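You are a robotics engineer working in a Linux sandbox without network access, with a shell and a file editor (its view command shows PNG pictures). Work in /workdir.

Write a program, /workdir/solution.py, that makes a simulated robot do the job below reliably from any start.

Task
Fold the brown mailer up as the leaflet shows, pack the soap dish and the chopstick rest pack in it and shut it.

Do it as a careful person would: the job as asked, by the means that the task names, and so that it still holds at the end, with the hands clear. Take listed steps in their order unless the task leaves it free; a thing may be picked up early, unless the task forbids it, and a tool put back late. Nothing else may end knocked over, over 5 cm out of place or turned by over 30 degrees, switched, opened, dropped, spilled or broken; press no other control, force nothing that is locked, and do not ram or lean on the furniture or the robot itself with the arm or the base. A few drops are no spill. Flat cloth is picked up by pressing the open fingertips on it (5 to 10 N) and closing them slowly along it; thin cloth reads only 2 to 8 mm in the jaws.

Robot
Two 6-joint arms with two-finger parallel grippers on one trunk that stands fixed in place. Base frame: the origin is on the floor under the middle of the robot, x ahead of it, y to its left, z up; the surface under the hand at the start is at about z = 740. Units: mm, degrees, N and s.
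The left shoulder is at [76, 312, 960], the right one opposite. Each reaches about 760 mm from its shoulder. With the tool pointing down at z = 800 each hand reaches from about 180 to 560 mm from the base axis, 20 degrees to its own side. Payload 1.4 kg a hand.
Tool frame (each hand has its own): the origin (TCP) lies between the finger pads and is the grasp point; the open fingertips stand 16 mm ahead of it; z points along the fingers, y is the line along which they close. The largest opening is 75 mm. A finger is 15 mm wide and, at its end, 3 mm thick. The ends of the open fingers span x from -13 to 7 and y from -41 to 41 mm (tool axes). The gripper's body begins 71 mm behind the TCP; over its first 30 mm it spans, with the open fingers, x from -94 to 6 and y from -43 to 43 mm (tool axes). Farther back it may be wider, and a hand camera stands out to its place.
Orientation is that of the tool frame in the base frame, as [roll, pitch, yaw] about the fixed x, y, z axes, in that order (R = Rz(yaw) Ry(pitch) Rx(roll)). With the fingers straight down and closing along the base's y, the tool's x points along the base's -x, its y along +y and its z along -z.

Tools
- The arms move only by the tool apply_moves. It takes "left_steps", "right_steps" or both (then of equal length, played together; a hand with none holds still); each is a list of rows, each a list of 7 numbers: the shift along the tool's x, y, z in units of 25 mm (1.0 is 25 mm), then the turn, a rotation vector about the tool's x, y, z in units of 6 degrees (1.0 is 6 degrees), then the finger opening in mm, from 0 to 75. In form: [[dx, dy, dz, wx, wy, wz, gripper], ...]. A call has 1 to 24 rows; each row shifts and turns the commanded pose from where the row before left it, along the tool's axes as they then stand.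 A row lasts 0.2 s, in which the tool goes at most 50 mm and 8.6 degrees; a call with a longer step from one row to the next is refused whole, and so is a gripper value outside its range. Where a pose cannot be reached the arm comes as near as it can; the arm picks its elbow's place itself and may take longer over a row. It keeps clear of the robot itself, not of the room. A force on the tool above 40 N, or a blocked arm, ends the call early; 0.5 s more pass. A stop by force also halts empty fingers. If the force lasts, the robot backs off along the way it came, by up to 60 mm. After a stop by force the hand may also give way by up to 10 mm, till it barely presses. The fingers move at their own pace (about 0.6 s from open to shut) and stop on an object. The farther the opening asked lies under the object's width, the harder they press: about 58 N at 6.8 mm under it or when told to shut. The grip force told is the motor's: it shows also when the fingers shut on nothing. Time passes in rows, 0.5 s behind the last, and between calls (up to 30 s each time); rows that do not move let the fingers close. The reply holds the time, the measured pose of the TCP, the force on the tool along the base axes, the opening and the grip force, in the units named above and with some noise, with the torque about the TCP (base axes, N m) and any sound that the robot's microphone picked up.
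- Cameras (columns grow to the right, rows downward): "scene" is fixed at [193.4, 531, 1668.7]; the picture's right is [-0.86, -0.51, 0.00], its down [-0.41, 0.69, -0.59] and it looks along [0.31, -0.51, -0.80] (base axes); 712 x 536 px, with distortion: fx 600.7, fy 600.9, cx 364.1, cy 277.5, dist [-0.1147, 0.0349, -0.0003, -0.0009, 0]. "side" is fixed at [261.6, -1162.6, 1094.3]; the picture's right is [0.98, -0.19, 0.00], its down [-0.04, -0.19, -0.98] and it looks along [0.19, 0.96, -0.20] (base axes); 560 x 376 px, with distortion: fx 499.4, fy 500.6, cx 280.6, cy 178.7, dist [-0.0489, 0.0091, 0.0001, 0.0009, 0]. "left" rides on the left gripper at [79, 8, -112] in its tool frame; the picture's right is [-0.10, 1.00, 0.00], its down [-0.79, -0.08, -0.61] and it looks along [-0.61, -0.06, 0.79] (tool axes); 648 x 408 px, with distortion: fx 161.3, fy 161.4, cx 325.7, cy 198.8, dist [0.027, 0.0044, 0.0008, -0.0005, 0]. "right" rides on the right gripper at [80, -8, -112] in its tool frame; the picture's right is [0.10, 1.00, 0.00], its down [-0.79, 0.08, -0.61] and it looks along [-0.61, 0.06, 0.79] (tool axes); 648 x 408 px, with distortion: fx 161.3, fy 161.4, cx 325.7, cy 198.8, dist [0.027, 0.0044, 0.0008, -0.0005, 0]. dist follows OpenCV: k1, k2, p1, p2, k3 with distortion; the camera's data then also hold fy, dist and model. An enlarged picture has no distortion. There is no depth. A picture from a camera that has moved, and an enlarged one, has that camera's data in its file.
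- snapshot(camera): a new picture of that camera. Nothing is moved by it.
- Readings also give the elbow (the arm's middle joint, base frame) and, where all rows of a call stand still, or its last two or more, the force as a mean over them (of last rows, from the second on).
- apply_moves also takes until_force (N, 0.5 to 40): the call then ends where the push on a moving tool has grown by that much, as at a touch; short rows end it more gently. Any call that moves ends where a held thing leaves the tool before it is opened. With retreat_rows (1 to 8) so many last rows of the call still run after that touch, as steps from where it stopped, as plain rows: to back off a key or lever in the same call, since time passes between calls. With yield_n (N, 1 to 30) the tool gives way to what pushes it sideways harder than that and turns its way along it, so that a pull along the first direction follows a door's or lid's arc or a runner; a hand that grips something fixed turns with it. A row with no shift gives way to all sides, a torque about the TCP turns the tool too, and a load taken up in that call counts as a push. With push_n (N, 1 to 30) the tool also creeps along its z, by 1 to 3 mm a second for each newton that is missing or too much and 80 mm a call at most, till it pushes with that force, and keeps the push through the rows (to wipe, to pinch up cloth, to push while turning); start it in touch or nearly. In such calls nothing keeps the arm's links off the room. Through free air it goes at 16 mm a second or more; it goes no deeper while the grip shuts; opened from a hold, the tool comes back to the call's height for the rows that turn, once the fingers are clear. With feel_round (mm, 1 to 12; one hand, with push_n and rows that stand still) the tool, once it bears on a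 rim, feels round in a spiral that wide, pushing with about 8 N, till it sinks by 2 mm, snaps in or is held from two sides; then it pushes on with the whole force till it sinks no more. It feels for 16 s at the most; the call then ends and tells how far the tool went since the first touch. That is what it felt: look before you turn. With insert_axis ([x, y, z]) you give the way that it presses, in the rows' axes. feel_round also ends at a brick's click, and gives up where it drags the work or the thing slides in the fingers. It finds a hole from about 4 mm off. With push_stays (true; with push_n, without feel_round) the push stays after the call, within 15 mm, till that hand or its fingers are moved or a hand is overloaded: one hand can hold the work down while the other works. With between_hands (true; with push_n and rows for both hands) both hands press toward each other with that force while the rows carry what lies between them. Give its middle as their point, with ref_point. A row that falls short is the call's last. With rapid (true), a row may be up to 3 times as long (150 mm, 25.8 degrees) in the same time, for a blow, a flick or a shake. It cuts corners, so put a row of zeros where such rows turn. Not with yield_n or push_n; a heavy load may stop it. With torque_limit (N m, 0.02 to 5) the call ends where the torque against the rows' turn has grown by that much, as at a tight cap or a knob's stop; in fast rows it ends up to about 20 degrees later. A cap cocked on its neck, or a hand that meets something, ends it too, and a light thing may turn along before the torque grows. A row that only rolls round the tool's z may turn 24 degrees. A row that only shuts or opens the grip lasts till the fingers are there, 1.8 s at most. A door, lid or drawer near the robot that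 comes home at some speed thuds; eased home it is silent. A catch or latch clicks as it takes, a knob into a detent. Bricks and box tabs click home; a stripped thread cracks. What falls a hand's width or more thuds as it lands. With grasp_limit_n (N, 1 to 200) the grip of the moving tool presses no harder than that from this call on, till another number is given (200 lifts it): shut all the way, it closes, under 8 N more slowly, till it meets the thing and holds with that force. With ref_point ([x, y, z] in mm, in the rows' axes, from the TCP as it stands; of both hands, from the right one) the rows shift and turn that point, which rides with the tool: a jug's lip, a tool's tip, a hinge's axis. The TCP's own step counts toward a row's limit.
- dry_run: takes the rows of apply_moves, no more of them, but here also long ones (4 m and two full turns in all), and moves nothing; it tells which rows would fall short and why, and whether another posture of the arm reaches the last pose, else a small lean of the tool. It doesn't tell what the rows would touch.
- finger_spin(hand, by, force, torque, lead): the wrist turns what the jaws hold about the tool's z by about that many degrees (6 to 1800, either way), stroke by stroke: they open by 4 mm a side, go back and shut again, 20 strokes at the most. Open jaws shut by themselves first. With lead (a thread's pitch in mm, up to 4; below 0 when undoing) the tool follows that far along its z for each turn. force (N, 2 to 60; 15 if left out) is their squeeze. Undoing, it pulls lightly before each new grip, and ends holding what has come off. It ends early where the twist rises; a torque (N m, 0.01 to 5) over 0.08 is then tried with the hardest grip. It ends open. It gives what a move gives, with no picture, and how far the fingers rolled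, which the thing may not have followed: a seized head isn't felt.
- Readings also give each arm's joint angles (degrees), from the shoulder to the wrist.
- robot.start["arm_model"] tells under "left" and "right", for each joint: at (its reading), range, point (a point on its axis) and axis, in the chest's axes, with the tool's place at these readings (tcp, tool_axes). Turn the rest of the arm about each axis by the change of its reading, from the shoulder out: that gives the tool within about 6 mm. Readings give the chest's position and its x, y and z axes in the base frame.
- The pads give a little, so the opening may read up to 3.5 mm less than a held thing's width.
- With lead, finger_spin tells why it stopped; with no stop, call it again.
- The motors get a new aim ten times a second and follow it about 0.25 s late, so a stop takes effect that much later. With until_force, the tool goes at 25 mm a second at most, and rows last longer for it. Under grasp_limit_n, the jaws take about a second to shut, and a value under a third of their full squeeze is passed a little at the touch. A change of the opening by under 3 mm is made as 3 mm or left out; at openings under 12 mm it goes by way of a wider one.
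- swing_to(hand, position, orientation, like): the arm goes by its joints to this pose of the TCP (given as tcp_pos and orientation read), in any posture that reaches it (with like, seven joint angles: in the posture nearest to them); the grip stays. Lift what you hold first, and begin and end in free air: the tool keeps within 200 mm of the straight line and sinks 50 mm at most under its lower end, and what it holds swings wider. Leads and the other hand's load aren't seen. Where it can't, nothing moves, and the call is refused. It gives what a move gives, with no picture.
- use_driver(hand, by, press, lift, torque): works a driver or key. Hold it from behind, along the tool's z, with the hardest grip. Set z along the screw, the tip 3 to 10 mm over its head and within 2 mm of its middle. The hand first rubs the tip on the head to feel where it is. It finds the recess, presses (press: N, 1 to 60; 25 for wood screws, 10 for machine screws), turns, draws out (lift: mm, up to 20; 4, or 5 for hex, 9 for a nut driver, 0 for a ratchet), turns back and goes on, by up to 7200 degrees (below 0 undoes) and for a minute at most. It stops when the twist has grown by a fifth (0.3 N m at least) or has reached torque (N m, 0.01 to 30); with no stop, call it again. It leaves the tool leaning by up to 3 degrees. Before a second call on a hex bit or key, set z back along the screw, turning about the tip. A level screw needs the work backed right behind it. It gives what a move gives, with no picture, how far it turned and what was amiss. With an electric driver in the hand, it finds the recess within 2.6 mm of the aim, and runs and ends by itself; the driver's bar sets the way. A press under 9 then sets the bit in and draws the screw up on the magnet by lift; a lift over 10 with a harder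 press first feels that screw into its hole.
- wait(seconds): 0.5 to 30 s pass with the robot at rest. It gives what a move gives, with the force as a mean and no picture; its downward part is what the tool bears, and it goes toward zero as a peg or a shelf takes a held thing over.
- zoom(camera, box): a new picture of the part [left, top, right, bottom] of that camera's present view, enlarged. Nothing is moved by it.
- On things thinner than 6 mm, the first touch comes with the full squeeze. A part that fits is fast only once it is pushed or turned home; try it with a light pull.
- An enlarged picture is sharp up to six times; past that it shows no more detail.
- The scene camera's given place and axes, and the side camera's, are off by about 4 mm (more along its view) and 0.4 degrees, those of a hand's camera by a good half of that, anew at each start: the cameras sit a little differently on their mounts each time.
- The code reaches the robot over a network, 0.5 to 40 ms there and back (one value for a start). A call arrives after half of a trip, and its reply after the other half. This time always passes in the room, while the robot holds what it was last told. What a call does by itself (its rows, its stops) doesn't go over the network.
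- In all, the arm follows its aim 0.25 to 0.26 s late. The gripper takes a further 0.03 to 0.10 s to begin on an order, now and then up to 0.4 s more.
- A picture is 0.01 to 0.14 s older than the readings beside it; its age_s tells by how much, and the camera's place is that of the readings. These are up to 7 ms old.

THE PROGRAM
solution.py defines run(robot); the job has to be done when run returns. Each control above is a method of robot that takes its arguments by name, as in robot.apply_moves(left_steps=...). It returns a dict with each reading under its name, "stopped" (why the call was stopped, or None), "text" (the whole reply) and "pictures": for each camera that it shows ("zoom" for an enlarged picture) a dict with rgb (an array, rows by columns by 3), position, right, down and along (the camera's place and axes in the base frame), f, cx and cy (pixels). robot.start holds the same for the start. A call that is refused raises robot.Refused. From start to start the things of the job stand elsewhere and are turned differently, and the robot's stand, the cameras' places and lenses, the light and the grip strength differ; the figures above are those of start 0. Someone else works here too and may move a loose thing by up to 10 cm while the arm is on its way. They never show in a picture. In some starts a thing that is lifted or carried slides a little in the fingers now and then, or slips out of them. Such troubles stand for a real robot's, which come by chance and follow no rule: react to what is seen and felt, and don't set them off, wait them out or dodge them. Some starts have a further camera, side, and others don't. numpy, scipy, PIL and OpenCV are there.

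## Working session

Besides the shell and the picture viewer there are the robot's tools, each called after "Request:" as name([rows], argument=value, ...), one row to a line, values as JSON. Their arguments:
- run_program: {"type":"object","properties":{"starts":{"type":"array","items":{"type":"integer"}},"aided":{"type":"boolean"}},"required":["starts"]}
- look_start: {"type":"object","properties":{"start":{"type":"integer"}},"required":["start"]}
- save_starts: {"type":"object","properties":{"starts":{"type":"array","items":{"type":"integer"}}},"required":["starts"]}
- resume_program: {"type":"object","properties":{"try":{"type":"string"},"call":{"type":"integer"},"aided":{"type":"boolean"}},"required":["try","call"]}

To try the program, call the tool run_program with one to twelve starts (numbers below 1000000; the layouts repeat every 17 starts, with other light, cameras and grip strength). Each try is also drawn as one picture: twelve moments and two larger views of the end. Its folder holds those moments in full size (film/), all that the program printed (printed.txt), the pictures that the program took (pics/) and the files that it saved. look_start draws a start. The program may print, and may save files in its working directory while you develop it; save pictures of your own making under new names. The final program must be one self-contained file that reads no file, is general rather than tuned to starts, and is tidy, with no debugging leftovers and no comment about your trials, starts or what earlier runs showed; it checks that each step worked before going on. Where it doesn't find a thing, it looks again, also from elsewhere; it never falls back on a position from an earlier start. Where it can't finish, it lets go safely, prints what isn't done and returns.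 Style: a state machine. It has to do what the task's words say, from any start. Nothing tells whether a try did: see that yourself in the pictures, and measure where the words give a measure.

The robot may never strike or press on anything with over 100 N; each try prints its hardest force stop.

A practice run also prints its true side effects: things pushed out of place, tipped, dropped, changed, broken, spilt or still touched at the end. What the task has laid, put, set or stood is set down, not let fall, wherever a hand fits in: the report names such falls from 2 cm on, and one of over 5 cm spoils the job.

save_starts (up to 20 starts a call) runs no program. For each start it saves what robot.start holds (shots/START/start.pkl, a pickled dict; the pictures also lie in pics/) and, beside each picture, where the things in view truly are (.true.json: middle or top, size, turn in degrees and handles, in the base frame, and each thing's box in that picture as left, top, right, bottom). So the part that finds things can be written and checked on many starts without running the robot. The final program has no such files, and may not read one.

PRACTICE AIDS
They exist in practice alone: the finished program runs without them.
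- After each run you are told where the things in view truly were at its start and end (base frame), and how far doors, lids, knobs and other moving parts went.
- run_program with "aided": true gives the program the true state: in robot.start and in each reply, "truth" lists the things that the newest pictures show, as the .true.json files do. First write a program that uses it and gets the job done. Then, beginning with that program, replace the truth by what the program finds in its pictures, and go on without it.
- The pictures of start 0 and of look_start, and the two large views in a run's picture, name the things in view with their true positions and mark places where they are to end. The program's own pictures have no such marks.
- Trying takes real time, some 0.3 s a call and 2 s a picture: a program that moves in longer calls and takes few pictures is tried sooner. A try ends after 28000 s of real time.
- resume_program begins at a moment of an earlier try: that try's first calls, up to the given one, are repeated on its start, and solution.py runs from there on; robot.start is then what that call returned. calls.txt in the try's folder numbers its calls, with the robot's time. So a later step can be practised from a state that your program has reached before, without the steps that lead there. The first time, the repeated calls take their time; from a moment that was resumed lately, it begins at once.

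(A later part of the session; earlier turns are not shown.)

```bash
cd /workdir && cat src/work.py
```

```text
FULL = 200.0                      # the grip limit that means none
CENTRE = frame(None, (0, 60, 0))  # the middle of the flat blank
DEPTH = ndimage.distance_transform_edt(RASTER > 0) / 2


class Crease:
    """A place on a crease, with the directions in which its panel lies flat (out) and rises (up)."""

    def __init__(self, mailer, name, along=0.0):
        parent, point, axis, _ = PANELS[name]
        T = mailer.frames()[NAMES.index(parent)]
        self.point = apply(T, vec(*point, CARD / 2 + 0.5) + along * np.abs(axis))
        self.axis, self.up = T[:3, :3] @ axis, T[:3, 2]
        self.out = np.cross(self.up, self.axis)

    def ray(self, angle):
        return cos(angle) * self.out + sin(angle) * self.up

    def at(self, angle, radius, behind=0.0):
        """A point of the panel at this fold, or behind its outer face."""
        return self.point + radius * self.ray(angle) - behind * self.ray(angle + 90)

    def hand(self, tilt, lean, way):
        """Tool axes with the jaws across the crease, tilted toward the parent panel and leaning along the crease."""
        ahead = way * self.axis
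        level = np.column_stack([ahead, np.cross(self.up, ahead), self.up])
        return rot(self.axis, tilt) @ level @ attitude(0, lean)


class Worker:
    """The skills that the job is made of."""

    def __init__(self, robot):
        self.rig = Rig(robot)
        self.left, self.right = self.arms = [self.rig.arms[hand] for hand in HANDS]
        self.mailer = None
        self.edge = self.far = None
        self.fast = {}         # the creases that are locked, with their angles
        self.carrier = None    # the arm that holds an item

    def look(self, *outcomes, **unsure):
        """Bring the mailer's model up to date; tells how far its corners have moved.

        Each outcome names the angles that some creases may have now; the one that fits the pictures best is kept.
        """
        before = self.mailer
        for attempt in range(3):
            guesses = [before.copy(**{**angles, **self.fast}) for angles in outcomes or [{}]]
            if attempt:
                guesses = [relocate(self.rig.view("scene"), guess) for guess in guesses]
            if attempt == 2:
                unsure = {**dict.fromkeys(FOLDS, 20), **unsure}
            corners = np.vstack([hull for guess in guesses for hull in guess.hulls()])
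            views = [self.rig.view(name, corners) for name in self.rig.fixed] + [self.rig.view(hand) for hand in HANDS]
            found = max((track(copy.deepcopy(views), guess, unsure, self.fast) for guess in guesses), key=lambda fit: fit.support)
            found = mend(views, found, self.fast)
            if found.quality > 0.5:
                self.mailer = found
                self.left.obstacles = self.right.obstacles = facing_points(found.frames(), GRID_PANEL, GRID, views[0].pivot)[0]
                return np.linalg.norm(found.hulls()[0] - before.hulls()[0], axis=1).max()
        raise Trouble("the mailer is not to be seen as expected")

    def park(self, *arms):
        places = {arm: frame(attitude(arm.side * 35, 15), (300, -arm.side * 400, TABLE + 190)) for arm in arms}
        away = {arm: arm.route(place, None, 110) for arm, place in places.items()
                if not np.allclose(place, arm.aim.pose, atol=0.1)}
        if away:
            self.rig.move(away)

    def approach(self, plan, height=90):
        """Bring the hands to the start of a plan, and plan anew while the mailer is found moved."""
        for _ in range(4):
            paths = plan()
            self.rig.move({arm: arm.route(path[0].pose, path[0].grip, height) for arm, path in paths.items()}, FULL)
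            if self.look() < 10:
                return plan()
        raise Trouble("the mailer does not stay in place")

    def easiest(self, arm, path, crease, leans=(0, 10, 20)):
        """The path at a crease with the first lean that leaves the joints enough room, or else the most."""
        return max((path(crease, lean, way) for lean in leans for way in (1, -1)),
                   key=lambda aims: min(arm.room([aim.pose for aim in aims]), 12))

    def let_go(self):
        """Set down what is carried, open the jaws and take both hands away from the work."""
        paths = {}
        for arm in self.arms:
            pose = arm.aim.pose
            if arm is self.carrier and arm.width > 30:
                pose = frame(pose[:3, :3], (*pose[:2, 3], TABLE + 8))
                self.rig.move({arm: [Aim(pose, 0, pace=8)]})
            back = max((shifted(pose, -d * pose[:3, 2]) for d in (60, 40, 20, 0)), key=lambda T: min(arm.room([T]), 1))
            paths[arm] = [*[Aim(pose, min(arm.width + 20, 75) * (arm.width > 1))] * 3, Aim(back, pace=15)]
        self.carrier = None
        self.rig.move(paths, FULL)
        self.rig.settle(*self.arms)
        self.park(*self.arms)

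    def hover(self, arm, point):
        """Bring a hand's camera as nearly over a point as the arm allows, with the fingertips at the point's height."""
        poses = [frame(R, point - share * (R @ (80, 0, -128)) * (1, 1, 0))
                 for share in (1, 0.6, 0.2, -0.4) for turn in (20, 0, -20) for lean in (0, 10, 20)
                 for R in [attitude(arm.bearing(point)[0] + turn * arm.side, lean)]]
        self.park(*(other for other in self.arms if other is not arm))
        self.rig.move({arm: arm.route(max(poses, key=lambda pose: min(arm.room([pose]), 8)), 0, point[2] - TABLE)})

    def lookouts(self):
        """Yields where the hands stand, and then at each of the further places to look from."""
        yield
        self.park(*self.arms)
        yield
        for spot in (None, (250, 200), (330, 450)):
            for arm in self.arms[::-1]:
                self.hover(arm, vec(spot[0], -arm.side * spot[1], TABLE + 190) if spot else self.mailer.pose[:3, 3] + 130 * Z)
                yield

    def locate(self, name):
        """The pose of an item."""
        for _ in self.lookouts():
            pose = find_item([self.rig.view(camera) for camera in ("scene", *HANDS)], name, self.mailer, self.edge, self.far)
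            if pose is not None:
                return pose
        raise Trouble(f"the {name} is not to be seen")

    def nudge(self, arm, top):
        """Drag an item that lies awkwardly toward the middle of the arm's reach, under a fingertip on its top."""
        way = unit((vec(400, -400 * arm.side, 0) - top) * (1, 1, 0))
        start = max((frame(attitude(arm.bearing(top)[0], lean), top) for lean in (0, 10, 20, 30, 40, 50, -10, -20, -30)),
                    key=lambda pose: min(arm.room([pose, shifted(pose, 100 * way)]), 8))
        end, force = shifted(start, 100 * way), 2.5 * way - 5 * Z
        self.rig.move({arm: arm.route(shifted(start, 25 * Z), 0, 90)}, FULL)
        self.rig.settle(arm)
        self.rig.move({arm: [Aim(start, force=-5 * Z, pace=8), Aim(end, force=force, pace=12), Aim(end), Aim(shifted(end, 70 * Z))]})

    def transfer(self, name, ways):
        """Carry an item. ways(arm, item) lists the choices, each as a cost and the fingertips' poses from taking to putting."""
        def plan(item):
            options = []
            for arm in self.arms:
                for cost, poses in ways(arm, item):
                    room = arm.room([*poses, shifted(poses[0], 50 * Z)])
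                    options.append((20 * min(room, 8) + 0.05 * (room - arm.bearing(item[:3, 3])[1]) - cost, arm, poses))
            return max(options, key=lambda option: option[0])[1:]

        before = np.inf
        for _ in range(6):
            item = self.locate(name)
            arm, poses = plan(item)
            self.park(*(other for other in self.arms if other is not arm))
            if arm.room(poses[:2]) < 4 or abs(poses[0][2, 1]) > sin(8):
                self.nudge(arm, item[:3, 3] + (ITEMS[name][0][2] - 3) * Z)
            elif np.linalg.norm(item[:3, 3] - before) < 20:
                break
            else:
                self.rig.move({arm: arm.route(shifted(poses[0], 50 * Z), 75, 90)}, FULL)
                before = item[:3, 3]
            self.look()
        else:
            raise Trouble(f"the {name} cannot be reached")
        take, *between, above, put = poses
        self.rig.move({arm: arm.route(shifted(take, 22 * Z), 75, poses[1][2, 3] - TABLE)})
        self.rig.settle(arm)
        self.rig.move({arm: [Aim(take, 75, pace=8)]})
        self.rig.move({arm: [Aim(take, 0)] * 6}, 10)
        self.carrier = arm
        self.rig.move({arm: [Aim(shifted(take, 15 * Z), pace=8), *(Aim(pose, pace=20) for pose in (*between, above))]})
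        self.rig.settle(arm)
        if abs(arm.width - ITEMS[name][0][1]) > 8:
            raise Trouble(f"the {name} is not in the hand")
        self.rig.move({arm: [Aim(frame(put[:3, :3], (*above[:2, 3], put[2, 3] + 10)), pace=12), Aim(put, force=-1.5 * Z, pace=4)]})
        self.carrier = None
        self.rig.move({arm: [*[Aim(put, arm.width + 10)] * 3, Aim(above, pace=15)]})
        return arm

    def slide(self, goal):
        """One stroke that drags the flat blank toward a pose, under a fingertip of each hand."""
        def plan():
            start = self.mailer.pose @ CENTRE
            shift = 1.3 * ((goal @ CENTRE)[:3, 3] - start[:3, 3]) * (1, 1, 0)
            shift *= min(1.0, 130 / np.linalg.norm(shift))
            outline = apply(inv(start), np.vstack(self.mailer.hulls()))
            for share in (1, 0.6, 0.3, 0):
                turn = share * np.clip(1.25 * wrap(yaw_of(goal) - self.mailer.yaw), -55, 55)
                poses = [frame(rot(Z, s * turn) @ start[:3, :3], start[:3, 3] + s * shift) for s in np.linspace(0, 1, 13)]
                reach = [apply(T, outline)[:, 0].max() for T in poses]
                if max(reach) <= max(self.far - 15, reach[0]):
                    break
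            paths = {}
            for arm in self.arms:
                toward = start[:3, :3].T @ rot(Z, -turn / 2) @ (-arm.side * Y)
                spots = [radius * toward + Z * (CARD + 1) for radius in range(160, 60, -5)]
                spot = next(p for p in spots if DEPTH[tuple(((apply(CENTRE, p)[:2] - RASTER_ORIGIN) * 2).astype(int)[::-1])] > 14)
                points = [apply(T, spot) for T in poses]
                heading, distance = max(map(arm.bearing, points), key=lambda bearing: bearing[1])
                R = max((attitude(heading, lean) for lean in (np.clip((distance - 440) / 4, 10, 35), 10, 0, -10, -20)),
                        key=lambda axes: min(arm.room([frame(axes, p) for p in points]), 10))
                pull = [3.5 * unit(b - a) - 5 * Z for a, b in zip(points, points[1:])]
                paths[arm] = [Aim(frame(R, points[0] + 40 * Z), 0), Aim(frame(R, points[0]), pace=10),
                              Aim(frame(R, points[0]), force=-5 * Z),
                              *(Aim(frame(R, p), force=f) for p, f in zip(points[1:], pull)),
                              Aim(frame(R, points[-1])), Aim(frame(R, points[-1] + 70 * Z))]
            return paths

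        self.rig.move(self.approach(plan, 60))
        self.mailer = find_blank([self.rig.view(camera) for camera in ("scene", *HANDS)])
        self.look()

    def lever(self, arm, name, length, along, tilt, leans=(0, 10, 20)):
        """Raise a panel a step: one finger pins its parent while the other lifts its edge as the hand tilts."""
        double = name.startswith("inner")
        rest = min(self.mailer.angles[name] * (1 + double), 48.0)
        pin, bite = 69 + 2 * double - length * cos(rest), length * sin(rest)
        press, squeeze, tilt = ((22, 12, 42) if double else (22, 20, 24)) if bite < 5 else (16, 13, tilt)
        moment = 190 if name in ("front", "tuck") else 110
        tilts = np.linspace(0, tilt, math.ceil(tilt / 5) + 1)[1:]
        lifts = np.minimum(1.0, (bite + pin * sin(tilts)) / length)
        widths = pin * cos(tilts) + length * np.sqrt(1 - lifts ** 2)
        shut = lifts[-1] > 0.7
        last = pin * cos(tilt) + 3 if shut else widths[-1]

        def path(crease, lean, way):
            foot = crease.point - pin * crease.out + (2 + 5 * sin(lean)) * Z

            def aim(tilt, width, grip, force, moment=0.0, share=1.0):
                T = pad_at(crease.hand(tilt, lean, way), foot + 3 * Z * sin(max(tilt, 0)), width, crease.out)
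                return Aim(T, grip, -force * Z, share * np.cross(foot - T[:3, 3], -force * Z) + moment * crease.axis, 4)

            down = aim(-2.2, 75, 75, 0)
            leave = frame(crease.hand(0, lean, way), crease.point + 10 * crease.out + 40 * Z)
            return [Aim(shifted(down.pose, Z * (bite + 25)), 75), Aim(shifted(down.pose, 5 * Z), pace=10),
                    down, aim(-2.2, 75, 75, press, 0, 0.7), *[aim(-2.2, 69 + 2 * double, 58, press, 0, 0.7)] * 5,
                    *(aim(t, w, max(w - 9, pin * cos(t) + 3), press, moment * min(t / 14, 1 + t / 100))
                      for t, w in zip(tilts, widths)),
                    *(aim(tilt, w, max(w - 9, last), press, 1.5 * moment) for w in np.linspace(widths[-1], last, 8 * shut)),
                    *[aim(tilt, last, last - 9 * (not shut), press, 1.3 * moment)] * 2,
                    *(aim(tilt, w, w, 0.7 * press) for w in np.linspace(last, 75, 5)[1:]),
                    aim(tilt, 75, 75, 0), Aim(leave), Aim(shifted(leave, 45 * Z))]

        def plan():
            return {arm: self.easiest(arm, path, Crease(self.mailer, "top" + name[-1] if double else name, along), leans)}

        aims = self.approach(plan)[arm]
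        self.rig.move({arm: aims[:2]})
        self.rig.settle(arm)
        reached = tilt + (90 if shut else math.degrees(math.asin(lifts[-1])))
        self.rig.move({arm: aims[2:]}, squeeze)
        self.look({name: 0.55 * (reached / (1 + double) - 11)}, **{name: (8 + 0.15 * reached) / (1 + double)})

    def pin(self, arm, name, behind, along, tilt, force, leans=(0, 10, 20)):
        """A path on which closed fingers press the floor down, this far behind one of its creases."""
        def path(crease, lean, way):
            height = 1 + 3 * sin(abs(tilt)) + 5 * sin(lean)
            spot = frame(crease.hand(tilt, lean, way), crease.point - behind * crease.out + height * Z)
            return [Aim(shifted(spot, 30 * Z), 0), Aim(spot, pace=10), Aim(spot, force=-force * Z)]

        return self.easiest(arm, path, Crease(self.mailer, name, along), leans)

    def scoop(self, arm, name, along, edge, angle, moment, leans=(0, 10, 20)):
        """A path on which one finger slips under a raised edge and folds the crease up to this angle."""
        def path(crease, lean, way):
            def aim(a, inset, load, height=0.0):
                R = crease.hand(np.interp(a, (80, 145), (-58, -35)), lean, way)
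                point = crease.at(a, length - inset, np.interp(a, (0, 15, 120), (0, 1.5, 2))) + height * Z
                force = load * moment * np.interp(a, (0, 20, 145), (0, 0.5, 1)) / (length - inset) * crease.ray(a + 90)
                return Aim(pad_at(R, point, 22, Z), 22, force, pace=10)

            reach, gap = (edge - crease.point) @ crease.out, edge[2] - TABLE
            length, rest = math.hypot(reach, gap), atan2(gap, reach)
            low = np.clip(gap / 2 - 2, 2, 4) + 5 * sin(lean)
            first, last = aim(0, -12, 0, low), aim(0.45 * angle - 10, -15, 0)
            return [Aim(shifted(first.pose, 30 * Z), 22), first, aim(0, length - reach + min(gap - 3, 12), 0, low),
                    *(aim(a, 14, 1) for a in np.linspace(rest + 700 / length, angle, 16)), *[aim(angle, 14, 1)] * 2,
                    *(aim(s * angle, 14, 2 * s - 1) for s in (0.85, 0.7, 0.5)), last, Aim(shifted(last.pose, 30 * (Z + crease.out)))]

        return self.easiest(arm, path, Crease(self.mailer, name, along), leans)

    def hold_and_push(self, holder, pusher, plan, finish=None):
        """Play a plan in which one hand holds the mailer down while the other follows its path."""
        paths = self.approach(lambda: dict(zip((holder, pusher), plan())))
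        self.rig.move({holder: paths[holder], pusher: paths[pusher][:2]})
        self.rig.settle(pusher)
        self.rig.move({pusher: paths[pusher][2:]})
        if finish:
            finish()
        self.rig.move({holder: [paths[holder][1]] * 3 + paths[holder][:1]})

    def carry(self, goal):
        """Move the mailer over the table to a pose, held by its front wall."""
        def plan():
            crease, options = Crease(self.mailer, "front"), []
            angle = min(self.mailer.angles["front"] + 8, 90)
            before = [arm for arm in self.arms if apply(inv(self.mailer.pose) @ arm.kin.chest, arm.kin.base)[1] < -150]
            for arm, along, lean, way, share in itertools.product(before or self.arms, (30, -30), (0, 15), (1, -1), (1, 0.7, 0.4)):
                hold = frame(crease.hand(angle - 90, lean, way), crease.at(angle - 4, 38) + along * crease.axis)
                poses = [blend(self.mailer.pose, goal, s) @ inv(self.mailer.pose) @ hold for s in np.linspace(0, share, 7)]
                poses = [shifted(hold, -50 * hold[:3, 2]), *poses, shifted(poses[-1], -50 * poses[-1][:3, 2])]
                room = arm.room(poses)
                options.append((10 * min(room, 8) + 30 * share + 0.1 * (room - lean), arm, poses))
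            _, arm, poses = max(options, key=lambda option: option[0])
            self.park(*(other for other in self.arms if other is not arm))
            return {arm: [Aim(poses[0], 30), Aim(poses[1], pace=12), *[Aim(poses[1], 0)] * 4,
                          *(Aim(T, pace=15) for T in poses[2:-1]), *[Aim(poses[-2], 30)] * 3, Aim(poses[-1])]}

        for _ in range(4):
            miss = inv(goal) @ self.mailer.pose
            if np.linalg.norm(miss[:2, 3]) < 15 and abs(yaw_of(miss)) < 5:
                return
            paths = self.approach(plan, 110)
            (aims,) = paths.values()
            self.rig.move(paths)
            self.mailer.pose = aims[-2].pose @ inv(aims[1].pose) @ self.mailer.pose
            self.look(front=5)
        raise Trouble("the mailer could not be brought to its place")
```

```bash
cd /workdir && cat src/rig.py
```

```text
TIP = frame(None, (0, 0, 16))
DOWN = np.diag([-1.0, 1.0, -1.0])
GIVE = np.degrees(1 / vec(80, 80, 80, 20, 20, 20))    # degrees that each joint yields to one N m
DRAG = vec(0.15, 0.45, 0.5, 0.3, 0.15, 0.25)          # degrees that each joint trails by friction
PLATE = (160, 845)                                    # the front and the top of the robot's base plate

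# Balls round the hand's camera, the wrist and the fingers' roots, from the fingertips.
BULGES = vec((86, 0, -136, 18), (-44, 0, -182, 45), (-90, 58, -82, 8), (-90, -58, -82, 8))


class Trouble(Exception):
    """A step did not work."""


class Aim:
    """A pose for the fingertips, with the opening and the force and torque (N mm) that they are to exert there."""

    def __init__(self, pose, grip=None, force=(0, 0, 0), torque=(0, 0, 0), pace=30.0):
        self.pose, self.grip, self.pace = pose, grip, pace
        self.force, self.torque = np.array(force, float), np.array(torque, float)


def attitude(heading, lean=0.0, roll=0.0, sway=0.0):
    """Tool axes: fingers down, rolled about themselves, tips leaning ahead (and swayed left), then headed."""
    return rot(Z, heading) @ rot(X, sway) @ rot(Y, -lean) @ rot(Z, roll) @ DOWN


def pad_at(R, point, width, facing):
    """The fingertips' pose that puts the end of one pad, the one that faces this way, at the point."""
    return frame(R, point + np.sign(R[:, 1] @ facing) * R[:, 1] * width / 2)


def rod(a, b, radius):
    along = unit(b - a)
    across = unit(np.cross(along, X if abs(along[0]) < 0.8 else Y))
    return np.array([end + rot(along, turn) @ across * radius for end in (a, b) for turn in range(0, 360, 45)])


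def clearance(pose, width, points):
    """Roughly how far the nearest of these points lies outside a hand."""
    x, y, z = apply(inv(pose), points).T
    depths, half = (0, 16, 58, 78, 112, 113), width / 2
    body = np.max([z, -260 - z, x - 7, -x - np.interp(-z, depths, (6, 13, 46, 94, 94, 77)),
                   np.abs(y) - np.interp(-z, depths, (half + 3, half + 7, half + 21, max(half + 27, 45), 45, 33))], 0)
    camera = np.linalg.norm([x - x.clip(0, 86), y, z + 136], axis=0) - 20
    return np.minimum(body, camera).min(initial=99)


class Arm:
    """One arm: its readings, its calibration, and the rows that take its fingertips along a path."""

    def __init__(self, start, hand):
        self.hand = hand
        self.kin = Kinematics(start, hand)
        self.side = self.kin.side
        self.bias, self.sag, self.mount = np.zeros(6), np.zeros(3), np.zeros(6)
        self.obstacles = np.zeros((0, 3))
        self.read(start)
        self.rest()
        self.camera = inv(self.reading) @ View(start["pictures"][hand]).pose

    def read(self, reply):
        R = Rotation.from_euler("xyz", reply[self.hand + "_orientation"], degrees=True).as_matrix()
        self.reading = frame(R, reply[self.hand + "_tcp_pos"])
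        self.q = self.kin.solve(self.reading)[0]
        self.force = np.array(reply[self.hand + "_ft_force"], float)
        self.width = float(np.clip(reply[self.hand + "_grip_width"], 0, 75))

    def rest(self):
        """Take the measured pose as the commanded one, as the robot does after a stop."""
        self.command, self.q_aim, self.trim = self.reading.copy(), self.q.copy(), np.zeros(6)
        self.aim = Aim(self.tip, self.width)

    def error(self, q):
        """How far the joints truly are from their readings: an offset, and a sag under the hand's weight."""
        _, points, axes = self.kin.chain(q)
        hand = points[5] + 80 * self.side * axes[5]
        levers = np.einsum("ni,ni->n", np.cross(hand - points[1:4], -Z), axes[1:4]) / 1000
        return self.bias + np.r_[0, self.sag * levers, 0, 0]

    @property
    def tool(self):
        return self.kin.chain(self.q + self.error(self.q))[0]

    @property
    def tip(self):
        return self.tool @ TIP

    def room(self, poses):
        """Degrees left to the nearest joint limit, or to the robot's base plate, in the worst of these fingertip poses."""
        poses = np.array(poses)
        x, _, z, _ = np.moveaxis(poses @ np.c_[BULGES[:, :3], np.ones(len(BULGES))].T, 1, 0)
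        gaps = np.hypot(np.maximum(x - PLATE[0], 0), np.maximum(z - PLATE[1], 0)) - BULGES[:, 3]
        return float(min(self.kin.solve(poses @ inv(TIP))[1].min(), (gaps.min() - 15) / 3))

    def bearing(self, point):
        """Heading and distance of a point from the arm's base."""
        x, y, _ = point - apply(self.kin.chest, self.kin.base)
        return atan2(y, x), math.hypot(x, y)

    def hulls(self):
        """Convex bodies that enclose the arm."""
        tool, points, axes = self.kin.chain(self.q + self.error(self.q))
        links = [rod(points[1], points[2], 50), rod(points[2], points[3], 62), rod(points[3], points[5], 45),
                 rod(points[4] + 55 * axes[4], points[4] - 55 * axes[4], 38)]
        return [apply(tool, hull) for hull in hand_hulls(self.width)] + links

    def row(self, aim):
        """The row that leads to this aim, allowing for the joints' friction and softness."""
        q = self.kin.solve(aim.pose @ inv(TIP))[0]
        q = q - self.error(q)
        step = q - self.q_aim
        self.trim += (DRAG * np.sign(step) - self.trim) * (1 - np.exp(-np.abs(step) / 0.3))
        _, points, axes = self.kin.chain(q)
        torque = np.einsum("ni,ni->n", np.cross(aim.pose[:3, 3] - points, aim.force) + aim.torque, axes) / 1000
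        command = self.kin.chain(q + self.trim + GIVE * torque)[0]
        change = inv(self.command) @ command
        excess = max(np.linalg.norm(change[:3, 3]) / 49, np.linalg.norm(rotvec(change[:3, :3])) / 8.5, 1.0)
        command = blend(self.command, command, 1 / excess)
        change = inv(self.command) @ command
        self.command, self.q_aim, self.aim = command, q, aim
        return [float(x) for x in (*change[:3, 3] / 25, *rotvec(change[:3, :3]) / 6, np.clip(aim.grip, 0, 75))]

    def spread(self, aims):
        """Fill in the aims so that each is one row from the last."""
        out, last = [], self.aim
        for aim in aims:
            grip = last.grip if aim.grip is None else aim.grip
            push = np.linalg.norm(aim.force - last.force)
            turn = np.linalg.norm(rotvec(last.pose[:3, :3].T @ aim.pose[:3, :3]))
            count = max(1, math.ceil(max(np.linalg.norm(aim.pose[:3, 3] - last.pose[:3, 3]) / aim.pace,
                                         (turn + push) / 6.0, push / 3.0) - 1e-6))
            out += [Aim(blend(last.pose, aim.pose, s), grip, last.force + s * (aim.force - last.force),
                        last.torque + s * (aim.torque - last.torque)) for s in np.arange(1, count + 1) / count]
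            last = out[-1]
        return out

    def route(self, goal, grip=None, height=0.0):
        """Aims that lead to the goal over the obstacles, at no less than this height, turning the way that the joints allow."""
        best, width = (-np.inf, None), max(self.aim.grip, grip or 0)
        for level in TABLE + height + np.arange(0, 181, 30):
            ends = [shifted(T, max(0.0, level - T[2, 3]) * Z) for T in (self.aim.pose, goal)]
            a, b = self.kin.solve(np.array(ends) @ inv(TIP))[0]
            count = math.ceil(max(np.abs(b - a).max() / 11, np.linalg.norm(ends[1][:3, 3] - ends[0][:3, 3]) / 40, 1))
            poses = []
            for s in np.arange(1, count) / count:
                swung = self.kin.chain(a + s * (b - a))[0] @ TIP
                straight = frame(swung[:3, :3], blend(*ends, s)[:3, 3])
                poses.append(straight if self.room([straight]) > 3 else swung)
            poses = [ends[0], *poses, ends[1]]
            score = min(*(clearance(T, width, self.obstacles) for T in poses), 12) + 100 * min(self.room(poses[1:]), 1)
            best = max(best, (score, poses), key=lambda option: option[0])
            if score == 112:
                break
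        return [Aim(best[1][0]), *(Aim(T, grip, pace=40) for T in best[1][1:]), Aim(goal, grip)]


class Rig:
    """The robot with both arms and its cameras."""

    def __init__(self, robot):
        self.robot = robot
        self.arms = {hand: Arm(robot.start, hand) for hand in HANDS}
        self.fixed = {name: View(picture) for name, picture in robot.start["pictures"].items() if name not in HANDS}
        self.calibrated = False
        self.heard = ""

    def send(self, rows, squeeze):
        """Play rows. If the call ends early because the jaws lose touch with what they held, tells in which row."""
        options = {"grasp_limit_n": squeeze} if squeeze else {}
        reply = self.robot.apply_moves(**{hand + "_steps": steps for hand, steps in rows.items()}, **options)
        for arm in self.arms.values():
            arm.read(reply)
            if "now the measured one" in reply["text"]:
                arm.rest()
        self.heard += reply["text"]
        let_go = re.search(r"row (\d+).*left the tool", reply["stopped"] or "")
        if let_go:
            return int(let_go[1])
        if reply["stopped"] or "out of reach" in reply["text"]:
            raise Trouble(reply["stopped"] or "a pose was out of reach")
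        return None

    def move(self, paths, squeeze=None):
        """Play a list of aims for each of the given arms, together; squeeze limits the grip force from now on."""
        paths = {arm: arm.spread(aims) for arm, aims in paths.items()}
        for arm, path in paths.items():
            if arm.room([aim.pose for aim in path]) < min(0.0, arm.room([arm.aim.pose]) - 1):
                raise Trouble(f"the {arm.hand} hand cannot reach {np.round(path[-1].pose[:3, 3])}")
        standing = {arm: [arm.aim] for arm in self.arms.values()}
        done, count = 0, max(map(len, paths.values()))
        while done < count:
            rows = range(done, min(done + 24, count))
            cut = self.send({arm.hand: [arm.row(path[min(i, len(path) - 1)]) for i in rows] for arm, path in paths.items()}, squeeze)
            done += cut or len(rows)
            if cut:
                paths, count = {**standing, **paths}, max(count, done + 1)

    def settle(self, *arms):
        """In free air, nudge the joints until the readings are at the aim."""
        for _ in range(3):
            rows = {}
            for arm in arms:
                miss, aim = np.linalg.norm(arm.tip[:3, 3] - arm.aim.pose[:3, 3]), arm.aim
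                if miss > 14:
                    arm.rest()
                elif miss > 1.2:
                    arm.trim += 0.6 * np.clip(arm.q_aim - arm.q, -1, 1)
                if miss > 1.2:
                    rows[arm.hand] = [arm.row(aim)]
            if not rows:
                break
            self.send(rows, None)

    def view(self, camera, around=None):
        """A new picture, enlarged around some points if given, with its pose corrected and the arms marked in it."""
        if around is None:
            view = View(self.robot.snapshot(camera=camera)["pictures"][camera])
        else:
            whole = self.fixed[camera]
            px = whole.project(around)
            half = whole.size * np.clip((np.ptp(px, axis=0) / whole.size).max() / 2 + 0.03, 0.12, 0.5)
            middle = np.clip((px.min(0) + px.max(0)) / 2, half, whole.size - half)
            box = [int(x) for x in (*(middle - half), *(middle + half))]
            view = View(self.robot.zoom(camera=camera, box=box)["pictures"]["zoom"])
        view.name = camera
        if camera in HANDS:
            arm = self.arms[camera]
            view.given = arm.tool @ twist(arm.camera[:3, 3], arm.mount) @ arm.camera
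            view.pivot = arm.tip[:3, 3]
            mm, degrees = (1.2, 0.35) if self.calibrated else (8, 4)
            loaded = 1 + np.linalg.norm(arm.aim.force) / 6
            view.doubt = np.diag(np.repeat([mm * loaded, degrees * loaded], 3) ** 2)
        else:
            view.given = twist(view.pivot, self.fixed[camera].offset) @ view.pose
            if self.calibrated:
                view.doubt = np.diag(np.repeat([0.4, 0.02], 3) ** 2)
        view.pose = view.given.copy()
        for arm in self.arms.values():
            stalk = [rod(apply(arm.tool, (0, 0, -124)), apply(arm.tool, (105, 0, -124)), 18)]
            cover(view, arm.hulls()[:-4] if arm.hand == camera else arm.hulls() + stalk, 3)
        return view

    def calibrate(self, sightings, pose):
        """Find the joints' and cameras' errors from views of the flat blank, each fitted to the given pose.

        A sighting is a fitted view with the joint readings at its time. Returns the blank's corrected pose.
        """
        start = {"left": 0, "right": 15, **{name: 36 + 6 * i for i, name in enumerate(self.fixed)}}
        arm_prior = [2.5] * 6 + [1.5] * 3 + [2.0] * 3 + [0.25] * 3
        prior = np.array(arm_prior * 2 + [30, 30, 1, 0.01, 0.01, 10] + [4, 4, 4, 0.4, 0.4, 0.4] * len(self.fixed))

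        def take(x):
            for hand, arm in self.arms.items():
                arm.bias, arm.sag, arm.mount = np.split(x[start[hand]:start[hand] + 15], [6, 9])
            for name, whole in self.fixed.items():
                whole.offset = x[start[name]:start[name] + 6]
            return twist(pose[:3, 3], x[30:36])

        def misfit(x):
            shift, out = take(x), [x / prior]
            for view, q in sightings:
                if view.name in HANDS:
                    arm = self.arms[view.name]
                    camera = arm.kin.chain(q + arm.error(q))[0] @ twist(arm.camera[:3, 3], arm.mount) @ arm.camera
                    centre, scale = view.pivot, np.repeat([0.7, 0.2], 3)
                else:
                    camera = twist(view.pivot, self.fixed[view.name].offset) @ view.given
                    centre, scale = pose[:3, 3], np.repeat([0.3, 0.3], 3)
                gap = shift @ view.pose @ inv(camera)
                out.append(np.r_[apply(gap, centre) - centre, rotvec(gap[:3, :3])] / scale)
            return np.concatenate(out)

        x = np.zeros(len(prior))
        J = np.array([misfit(d) for d in np.eye(len(x)) * 0.01]).T * 100 - 100 * misfit(x)[:, None]
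        for _ in range(5):
            x = x - np.linalg.lstsq(J, misfit(x), rcond=None)[0]
        self.calibrated = np.sqrt(np.mean(misfit(x)[len(x):] ** 2)) < 2.0
        shift = take(x * self.calibrated)
        for arm in self.arms.values():
            arm.aim = Aim(arm.kin.chain(arm.q_aim + arm.error(arm.q_aim))[0] @ TIP, arm.aim.grip)
        if not self.calibrated:
            raise Trouble("the views of the blank do not agree")
        return shift @ pose
```

```bash
cd /workdir && sed -n 192,204p src/job.py; cat src/find.py; cat q; cat mk.py; cat exp/dev.py
```

```text
                    self.pin_beside(holder, tag), self.easiest(pusher, push, Crease(self.mailer, "outer" + tag), (12,))))
                self.look({wall: 89}, **{wall: 4})
                return "square_walls"
        return "raise_side"

    def look_at_side(self, *outcomes):
        """Look at the side wall; each outcome tells the angles that its foot and its knee may have."""
        tag = self.side[0]
        self.look(*({"outer" + tag: outer, "inner" + tag: knee / 2} for outer, knee in outcomes), front=4, back=4,
                  **{"outer" + tag: 7, "inner" + tag: 7, "front_ear" + tag: 5, "back_ear" + tag: 5})

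    def raise_side(self):
        """Fold the side wall up against the ears, and bend its knee."""


CELL = 4.0
MAP = np.stack(np.meshgrid(np.arange(-60, 1000, CELL), np.arange(-760, 760, CELL), indexing="ij"), -1)


def from_above(view, z):
    """The view laid on the level z, cell by cell of the map, and where it shows that level."""
    points = np.column_stack([MAP.reshape(-1, 2), np.full(MAP[..., 0].size, z)])
    px, ok = in_sight(view, points, 1)
    smooth = cv2.GaussianBlur(view.rgb.astype(np.float32), (0, 0), 0.8)
    return sample(smooth, px.reshape(MAP.shape)), ok.reshape(MAP.shape[:2])


def is_table(rgb):
    tint = chroma(rgb)
    return (tint[..., 0] < -0.07) & (tint[..., 1] > 0) & (rgb.mean(-1) > 20)


def card_or_table(rgb):
    tint = chroma(rgb)
    return 1.0 * ((tint[..., 0] > 0.06) & (tint[..., 1] > 0.2) & (tint.sum(-1) > 0.36) & (rgb.mean(-1) > 35)) - is_table(rgb)


def blueness(rgb):
    return -(chroma(rgb)[..., 1] + 0.06) / 0.2


def paleness(rgb):
    return 2.5 * np.log(rgb[..., 2] / GREEN[2] + 0.06) - 8 * np.linalg.norm(chroma(rgb) - (0.06, 0.13), axis=-1) + 0.7


# For each item: its size, how its colour is rated (from -1 to 1), and the height from which it shows that colour.
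ITEMS = {"soap dish": (vec(94, 54, 18), blueness, 5), "chopstick rest pack": (vec(85, 48, 17), paleness, 17)}
BLOCK = np.array([(a, b, c) for a in (-0.5, 0.5) for b in (-0.5, 0.5) for c in (0, 1)])


def best_place(votes, inside, size, yaws, allowed):
    """The pose on the table at which a shape covers the most votes and its surroundings the fewest."""
    cells = np.stack(np.meshgrid(*[np.arange(-size, size + 1, CELL)] * 2, indexing="ij"), -1)
    best = (-np.inf, None)
    for yaw in yaws:
        shape = inside(cells @ rot(Z, yaw)[:2, :2]).astype(np.float32)
        width = 2 * round(math.sqrt(shape.sum()) / 16 + 2) + 1
        pattern = 2 * shape - cv2.dilate(shape, cv2.getStructuringElement(cv2.MORPH_ELLIPSE, (width, width)))
        score = cv2.filter2D(votes, -1, pattern / np.abs(pattern).sum(), borderType=cv2.BORDER_CONSTANT)
        score[~allowed] = -np.inf
        at = np.unravel_index(np.argmax(score), score.shape)
        if score[at] > best[0]:
            best = (score[at], frame(rot(Z, yaw), (*MAP[at], TABLE)))
    return best


def vote(views, z, rating):
    """For each cell of the map, from 1 where the views show the thing to -1 where they show the table."""
    votes, count = np.zeros((2, *MAP.shape[:2]), np.float32)
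    for view in views:
        rgb, seen = from_above(view, z)
        seen &= np.linalg.norm(MAP - view.pose[:2, 3], axis=-1) < 2.2 * (view.pose[2, 3] - z)
        votes += seen * np.clip(rating(rgb), -1, 1)
        count += seen
    return votes / np.maximum(count, 1)


def find_blank(views):
    """The flat blank's rough pose."""
    allowed = (MAP[..., 0] > 180) & (MAP[..., 0] < 700)
    votes = vote(views, TABLE + CARD, card_or_table)
    return Mailer(best_place(votes, lambda uv: panel_at(uv) >= 0, 320, range(-180, 180, 3), allowed)[1])


def relocate(view, mailer):
    """The rough pose of a partly folded mailer that has been moved, from its silhouette."""
    votes, before = vote([view], TABLE, card_or_table), from_above(view, TABLE)[1]
    cover(view, mailer.hulls(), 0)
    shadow = (before & ~from_above(view, TABLE)[1]).astype(np.float32)
    centre = mailer.pose[:2, 3]
    allowed = np.linalg.norm(MAP - centre, axis=-1) < 200
    place = best_place(votes, lambda d: sample(shadow, ((d + centre - MAP[0, 0]) / CELL)[..., ::-1]) > 0.5,
                       400, range(-60, 61, 3), allowed)[1]
    return Mailer(place @ frame(rot(Z, mailer.yaw)), mailer.angles)


def find_margins(view, mailer):
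    """Where the table begins, and where the free part of it ends at the leaflet (both along x)."""
    cover(view, mailer.hulls(), 4)
    rgb, seen = from_above(view, TABLE)
    x, y = MAP[..., 0], MAP[..., 1]
    table = ndimage.binary_opening(is_table(rgb) & seen, np.ones((3, 3))) & (np.abs(y) < 560) & (x > 160)
    edge = np.percentile(np.where(table, x, 999).min(0)[table.any(0)], 15)
    upright = ndimage.binary_opening(~is_table(rgb) & seen, np.ones((23, 23)))
    return edge, np.where(upright & (np.abs(y) < 330) & (x > edge + 300), x, 900).min()


def outline_support(view, corners):
    """Along a body's outline in the view, in pixels: how far it ends the thing that is sought, how far it is in sight, and its length."""
    hull = cv2.convexHull(view.project(corners).astype(np.float32))[:, 0]
    sides = np.roll(hull, -1, 0) - hull
    lengths = np.linalg.norm(sides, axis=1, keepdims=True) + 1e-6
    px = hull + np.linspace(0.15, 0.85, 12)[:, None, None] * sides
    out = (1.5 + lengths.sum() / 200) * sides[:, ::-1] * (1, -1) / lengths
    free = sample(view.free, px + out) * np.all((px + out > 0) & (px + out < view.size), -1) * lengths[:, 0] / 12
    inside, outside = sample(view.thing, px - out), sample(view.thing, px + out)
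    return np.sum(np.tanh(inside - outside) * np.clip(inside + 1, 0, 1) * free), free.sum(), lengths.sum()


def find_item(views, name, mailer, edge, far):
    """The pose of an item that lies on the table or on a flat part of the mailer, or None."""
    def placed(x):
        return rough @ frame(rot(Z, x[2]), (x[0], x[1], 0))

    def support(x):
        return np.array([outline_support(view, apply(placed(x), corners)) for view in seeing] + [(0, 0, 0)]).T

    size, rating, lowest = ITEMS[name]
    corners = np.maximum(BLOCK * size, (-99, -99, lowest))
    hulls = mailer.hulls()
    flat = [i for i, hull in enumerate(hulls) if hull[:, 2].max() < TABLE + 10]
    for view in views:
        cover(view, [hull for i, hull in enumerate(hulls) if i not in flat], 2)
        view.thing = cv2.GaussianBlur(rating(cv2.GaussianBlur(view.rgb, (0, 0), 0.6)).astype(np.float32).clip(-2, 2), (0, 0), 0.9)
        view.free = (~view.covered).astype(np.float32)
    votes = ndimage.grey_closing(vote(views, TABLE + (lowest + size[2]) / 2, rating), 4)
    ahead, aside = MAP[..., 0], np.abs(MAP[..., 1])
    allowed = (ahead > edge) & (ahead < np.where(aside < 330, far - 25, 760)) & (aside < 640)
    allowed &= ndimage.uniform_filter(vote(views, TABLE, lambda rgb: 2 * np.abs(card_or_table(rgb)) - 1), 40) > -0.35
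    found = [(0.75, None)]
    for _ in range(3):
        score, rough = best_place(votes, lambda uv: np.all(np.abs(uv) < size[:2] / 2 + 2, -1), 72, range(0, 180, 6), allowed)
        if score < 0.2:
            break
        rough[2, 3] += CARD * (panel_at((inv(mailer.pose) @ rough)[:2, 3]) in flat)
        seeing = [view for view in views if in_sight(view, apply(rough, corners))[1].sum() >= 3]
        simplex = np.vstack([np.zeros(3), 3 * np.eye(3)])
        best = optimize.minimize(lambda x: -support(x)[0].sum(), simplex[0], method="Nelder-Mead",
                                 options={"initial_simplex": simplex, "xatol": 0.1, "fatol": 0.05}).x
        borne, shown, whole = support(best)
        found.append((np.max(borne / np.maximum(shown, 0.6 * whole).clip(50)), placed(best)))
        FOUND.append(f'{score:.2f}/{found[-1][0]:.2f}'.replace('0.','.'))
        allowed &= np.linalg.norm(MAP - rough[:2, 3], axis=-1) > 60
    return max(found, key=lambda option: option[0])[1]
FOUND=[]
#!/usr/bin/env python3
"""terse: q [run]"""
import sys,glob,re
ds=sorted(glob.glob('runs/*'));k=sys.argv[1] if len(sys.argv)>1 else ds[-1][5:8]
for d in sorted(glob.glob(f'runs/{k}*')):
    out=[];state='';cnt=0;shown=False;A={}
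    for l in open(d+'/out.txt').read().split('\n'):
        l=re.sub(r' +',' ',l).replace('[ ','[').strip();A.update(re.findall(r'(\w+)=(-?\d+)',l))
        if l.startswith('=='):
            if cnt>4: out.append(f'({state} x{cnt})')
            state=l[2:];cnt=0;shown=False;continue
        cnt+=l.startswith('[')
        big=[b for b,x,y in re.findall(r'(\w+:(-?\d+)/(-?\d+))',l) if abs(int(x)-int(y))>(9 if b[0]!='k' else 14)]
        if re.search(r'TROUBLE|EXC|None|! \d+ (?!heard: click)|tilt|\] (soap|chop)',l) or big:
            if big: l=l.split(' ')[0]+' '+' '.join(big)
            out.append((f'<{state}> ' if not shown else '')+l[:120]);shown=True
    if len(out)>14: out=out[:11]+['...']+out[-2:]
    print('##',d[5:],'END',state,*[f'{k}={A.get(k)}' for k in('lid','topR','topL')]);print(' | '.join(out))
import sys,base64,glob,zlib
s=''.join(open(f'src/{n}.py').read() for n in ('base','model','fit','rig','find','work','job'))+open('exp/dev.py').read()+open(f'exp/{sys.argv[1]}.py').read()
if len(sys.argv)>2:
    f=glob.glob(f'runs/{sys.argv[2]}*/cp{sys.argv[3]}.pkl')[0]
    s+=f"\nSTATE={base64.b64encode(zlib.compress(open(f,'rb').read()))!r}\nSTATE_N={sys.argv[-1]}\n"
import os;s+=f"FROM,UNTIL={os.environ.get('FROM')!r},{os.environ.get('UNTIL')!r}\n"
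s+=f"TRACE={ {k.split(':')[0]:int(k.split(':')[1]) for k in os.environ.get('TRACE','').split(',') if k} }\n"
s+=f"STEPS={os.environ.get('STEPS',90)}\n"
compile(s,'s','exec');open('solution.py','w').write(s)


import time, pickle, os, traceback, builtins, base64, zlib
np.set_printoptions(suppress=True,precision=1,linewidth=200)
OUT=[]
def print(*a,**k): OUT.append(' '.join(map(str,a)))
class Counter:
    def __init__(s,robot,n=0): s._r=robot; s.n=n; s.start=robot.start; s.Refused=robot.Refused; s.truth={}; s.log=[]; s.t=0
    def __getattr__(s,name):
        f=getattr(s._r,name)
        def call(**kw):
            s.n+=1
            r=f(**kw)
            s.t=r.get('time',s.t)
            if name=='apply_moves': s.truth={}
            for t in r.get('truth') or []: s.truth[t['name']]=t
            s.log.append((s.n,name,kw,{k:v for k,v in r.items() if k!='pictures'}))
            for line in r['text'].split('\n'):
                if name=='apply_moves' and not line.startswith(('left_','right_','chest','time','stops so','left joints','right joints')): print('   !',s.n,line.replace('; the commanded pose is now the measured one','').replace(' (the readings are from after the stop)','')[:130])
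            return r
        return call
SHORT={'front wall':'front','back wall':'back','lid':'lid','tuck flap':'tuck'}
for a,b in (('right','R'),('left','L')):
    for c,d in (('front ear','front_ear'),('back ear','back_ear'),('outer wall','outer'),('wall top','top'),('inner wall','inner'),('lid wing','wing')): SHORT[a+' '+c]=d+b
def true_angles(robot): return {SHORT[k[13:]]:t['now'] for k,t in sorted(robot.truth.items()) if 'now' in t}
def nm(k): return k.replace('front_ear','fe').replace('back_ear','be')
LAST={}
def tr(robot):
    m=robot.truth.get('brown mailer');A=true_angles(robot)
    s=(f"box {m['centre'][0]:.0f},{m['centre'][1]:.0f},{m['yaw']:.0f}"+(f" tilt{m['tilt']} " if m['tilt'] else ' ') if m else '')+' '.join(f"{nm(k)}={a:.0f}" for k,a in A.items() if abs(a-LAST.get(k,0))>1.5)
    LAST.update({k:a for k,a in A.items() if abs(a-LAST.get(k,0))>1.5});return s
def s1(rig,a,tag=''):
    print(f'[{rig.robot.n}] {tag}',f"{a.hand[0]} e{a.tip[:3,3]-a.aim.pose[:3,3]} F{a.force.round()} w{a.width:.0f}",tr(rig.robot))
def peek(job,tag='',arms=(),p=None,size=90,cams=None):
    if 'DRY' in globals(): return
    p=job.mailer.pose[:3,3]+40*Z if p is None else p
    for c in cams or list(job.rig.fixed)[-1:]: job.rig.view(c,p+size*np.vstack([np.eye(3),-np.eye(3)])) if c not in HANDS else job.rig.view(c)
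    for a in arms: s1(job.rig,a,tag)
    if not arms: print(f'[{job.rig.robot.n}] {tag}',tr(job.rig.robot))
class Pk(pickle.Pickler):
    def persistent_id(s,o): return 'robot' if isinstance(o,Counter) else o.__name__ if isinstance(o,type) and globals().get(o.__name__) is o and o is not Rotation else None
def dump(o,path):
    with open(path,'wb') as f: Pk(f).dump(o)
def undump(data,robot=None):
    import io
    u=pickle.Unpickler(io.BytesIO(data));u.persistent_load=lambda k:robot if k=='robot' else globals()[k];return u.load()
def checkpoint(job,state=None):
    if 'DRY' in globals(): return
    for v in job.rig.fixed.values(): v.rgb=v.covered=None
    dump((job,state,LAST),f'cp{job.rig.robot.n}.pkl');print(f'=={state} {job.rig.robot.n}')
def restore(robot):
    job,state,last=undump(zlib.decompress(base64.b64decode(STATE)),robot);LAST.update(last);robot.n=STATE_N;job.__dict__.setdefault("fast",{});[a.__dict__.setdefault("obstacles",facing_points(job.mailer.frames(),GRID_PANEL,GRID,Z*2000)[0]) for a in job.arms];return job,state
_look,_track=Worker.look,track
QS=[]
def track(views,guess,unsure,fast):
    for v in views: v.mask=np.packbits(v.covered)
    pre=[{k:(x.copy() if hasattr(x,'copy') else x) for k,x in v.__dict__.items() if k not in('rgb','covered')} for v in views]
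    f=_track(views,guess,unsure,fast);r=ROBOT[0];QS.append(f'{f.quality:.2f}'[1:])
    TRACKS.append((r.n,pre,guess,unsure,f,true_angles(r),r.truth.get('brown mailer')))
    return f
BAD=['']
def look(s,*o,**unsure):
    QS.clear();out=_look(s,*o,**unsure);f=s.mailer;r=ROBOT[0];A=true_angles(r);m=r.truth.get('brown mailer')
    bad=[f'{nm(k)}:{f.angles[k]:.0f}/{a:.0f}' for k,a in A.items() if not k.startswith(('top','inner')) and abs(f.angles[k]-a)>4]
    bad+=[f'knee{t}:{x:.0f}/{y:.0f}' for t in 'RL' if 'top'+t in A and 'inner'+t in A for x,y in [(f.knee(t),A['top'+t]+A['inner'+t])] if abs(x-y)>6]
    if m and (np.linalg.norm(f.pose[:2,3]-m['centre'][:2])>8 or abs(wrap(f.yaw-m['yaw']))>2): bad.append(f'pose{f.pose[:2,3]}{f.yaw:.0f}')
    t=tr(r) if A else f'{f.pose[:2,3].round()} {f.yaw:.0f} '+' '.join(f'{nm(k)}={f.angles[k]:.0f}' for k in unsure)
    key=[b.split(':')[0][:4] for b in bad]
    if unsure or (bad and key!=BAD[0]) or f.quality<.6 or '=' in t: print(f'[{r.n}] q{"".join(QS)}',t,'BAD '+' '.join(bad) if bad else '')
    BAD[0]=key
    return out
Worker.look=look
ROBOT=[];TRACKS=[]
def play(job,state,until=None):
    last=None;visits=collections.Counter()
    for _ in range(STEPS):
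        if state!=last: checkpoint(job,state)
        if state in (None,until) or visits[state]>=(4 if state=='recover' else 12): break
        visits[state]+=1
        try: last,state=state,getattr(job,state)()
        except (Trouble,job.rig.robot.Refused) as e:
            print('TROUBLE',job.rig.robot.n,str(e)[:70],*[f'{f.name}:{f.lineno}' for f in traceback.extract_tb(e.__traceback__)][1:3]);last,state=state,'recover'
    else: checkpoint(job,state)
def run(robot):
    robot=Counter(robot);ROBOT.append(robot);t=time.time()
    try: main(robot)
    except Exception as e: print('EXC',repr(e)[:150],[(f.name,f.lineno) for f in traceback.extract_tb(e.__traceback__)][2:])
    pickle.dump(robot.log,open('log.pkl','wb'));dump(TRACKS,'tracks.pkl');dump(FINDS,'finds.pkl')
    open('out.txt','w').write('\n'.join(OUT)+'\n'); builtins.print('real',round(time.time()-t),OUT[-1][:100])
_send=Rig.send
def send(s,rows,squeeze):
    n=min([TRACE[f.name] for f in traceback.extract_stack() if f.name in TRACE]+[99])
    if n==99 or any(f.name in('approach','settle','park') for f in traceback.extract_stack()): return _send(s,rows,squeeze)
    for i in range(0,max(map(len,rows.values())),n):
        k=_send(s,{h:r[i:i+n] for h,r in rows.items()},squeeze)
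        for c in s.fixed: s.robot.zoom(camera=c,box=[100,60,500,360] if c=='side' else [150,100,560,420])
        t=tr(s.robot);a=s.arms[list(rows)[-1]]
        if '=' in t or 'tilt' in t: print(f' {s.robot.n}',f"e{(a.tip[:3,3]-s.trace_aims[a.hand][min(i+n,len(s.trace_aims[a.hand]))-1].pose[:3,3]).round().astype(int)}{a.force.round() if np.linalg.norm(a.force)>9 else ''}w{a.width:.0f}".replace('.',''),t.split(' ',2)[-1])
        if k: return i+k
_row=Arm.row;ROWAIMS={}
def row(s,aim): ROWAIMS.setdefault(s.hand,[]).append(aim);return _row(s,aim)
def send2(s,rows,squeeze):
    s.trace_aims=dict(ROWAIMS);ROWAIMS.clear();return send(s,rows,squeeze)
Arm.row=row;Rig.send=send2
_find_item=find_item;FINDS=[]
def find_item(views,name,mailer,*edge):
    for v in views: v.mask=np.packbits(v.covered)
    pre=[{k:(x.copy() if hasattr(x,'copy') else x) for k,x in v.__dict__.items() if k not in('rgb','covered')} for v in views]
    FOUND.clear();P=_find_item(views,name,mailer,*edge);r=ROBOT[0];t=r.truth.get(name);FINDS.append((r.n,pre,mailer,(name,edge),P,t,None))
    e=None if P is None or not t else np.r_[P[:2,3]-t['centre'][:2],(yaw_of(P)-t['yaw']+90)%180-90].round()
    if P is None or (e is not None and np.abs(e).max()>20): print(f'[{r.n}]',name[:4],e,*FOUND)
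    return P
```

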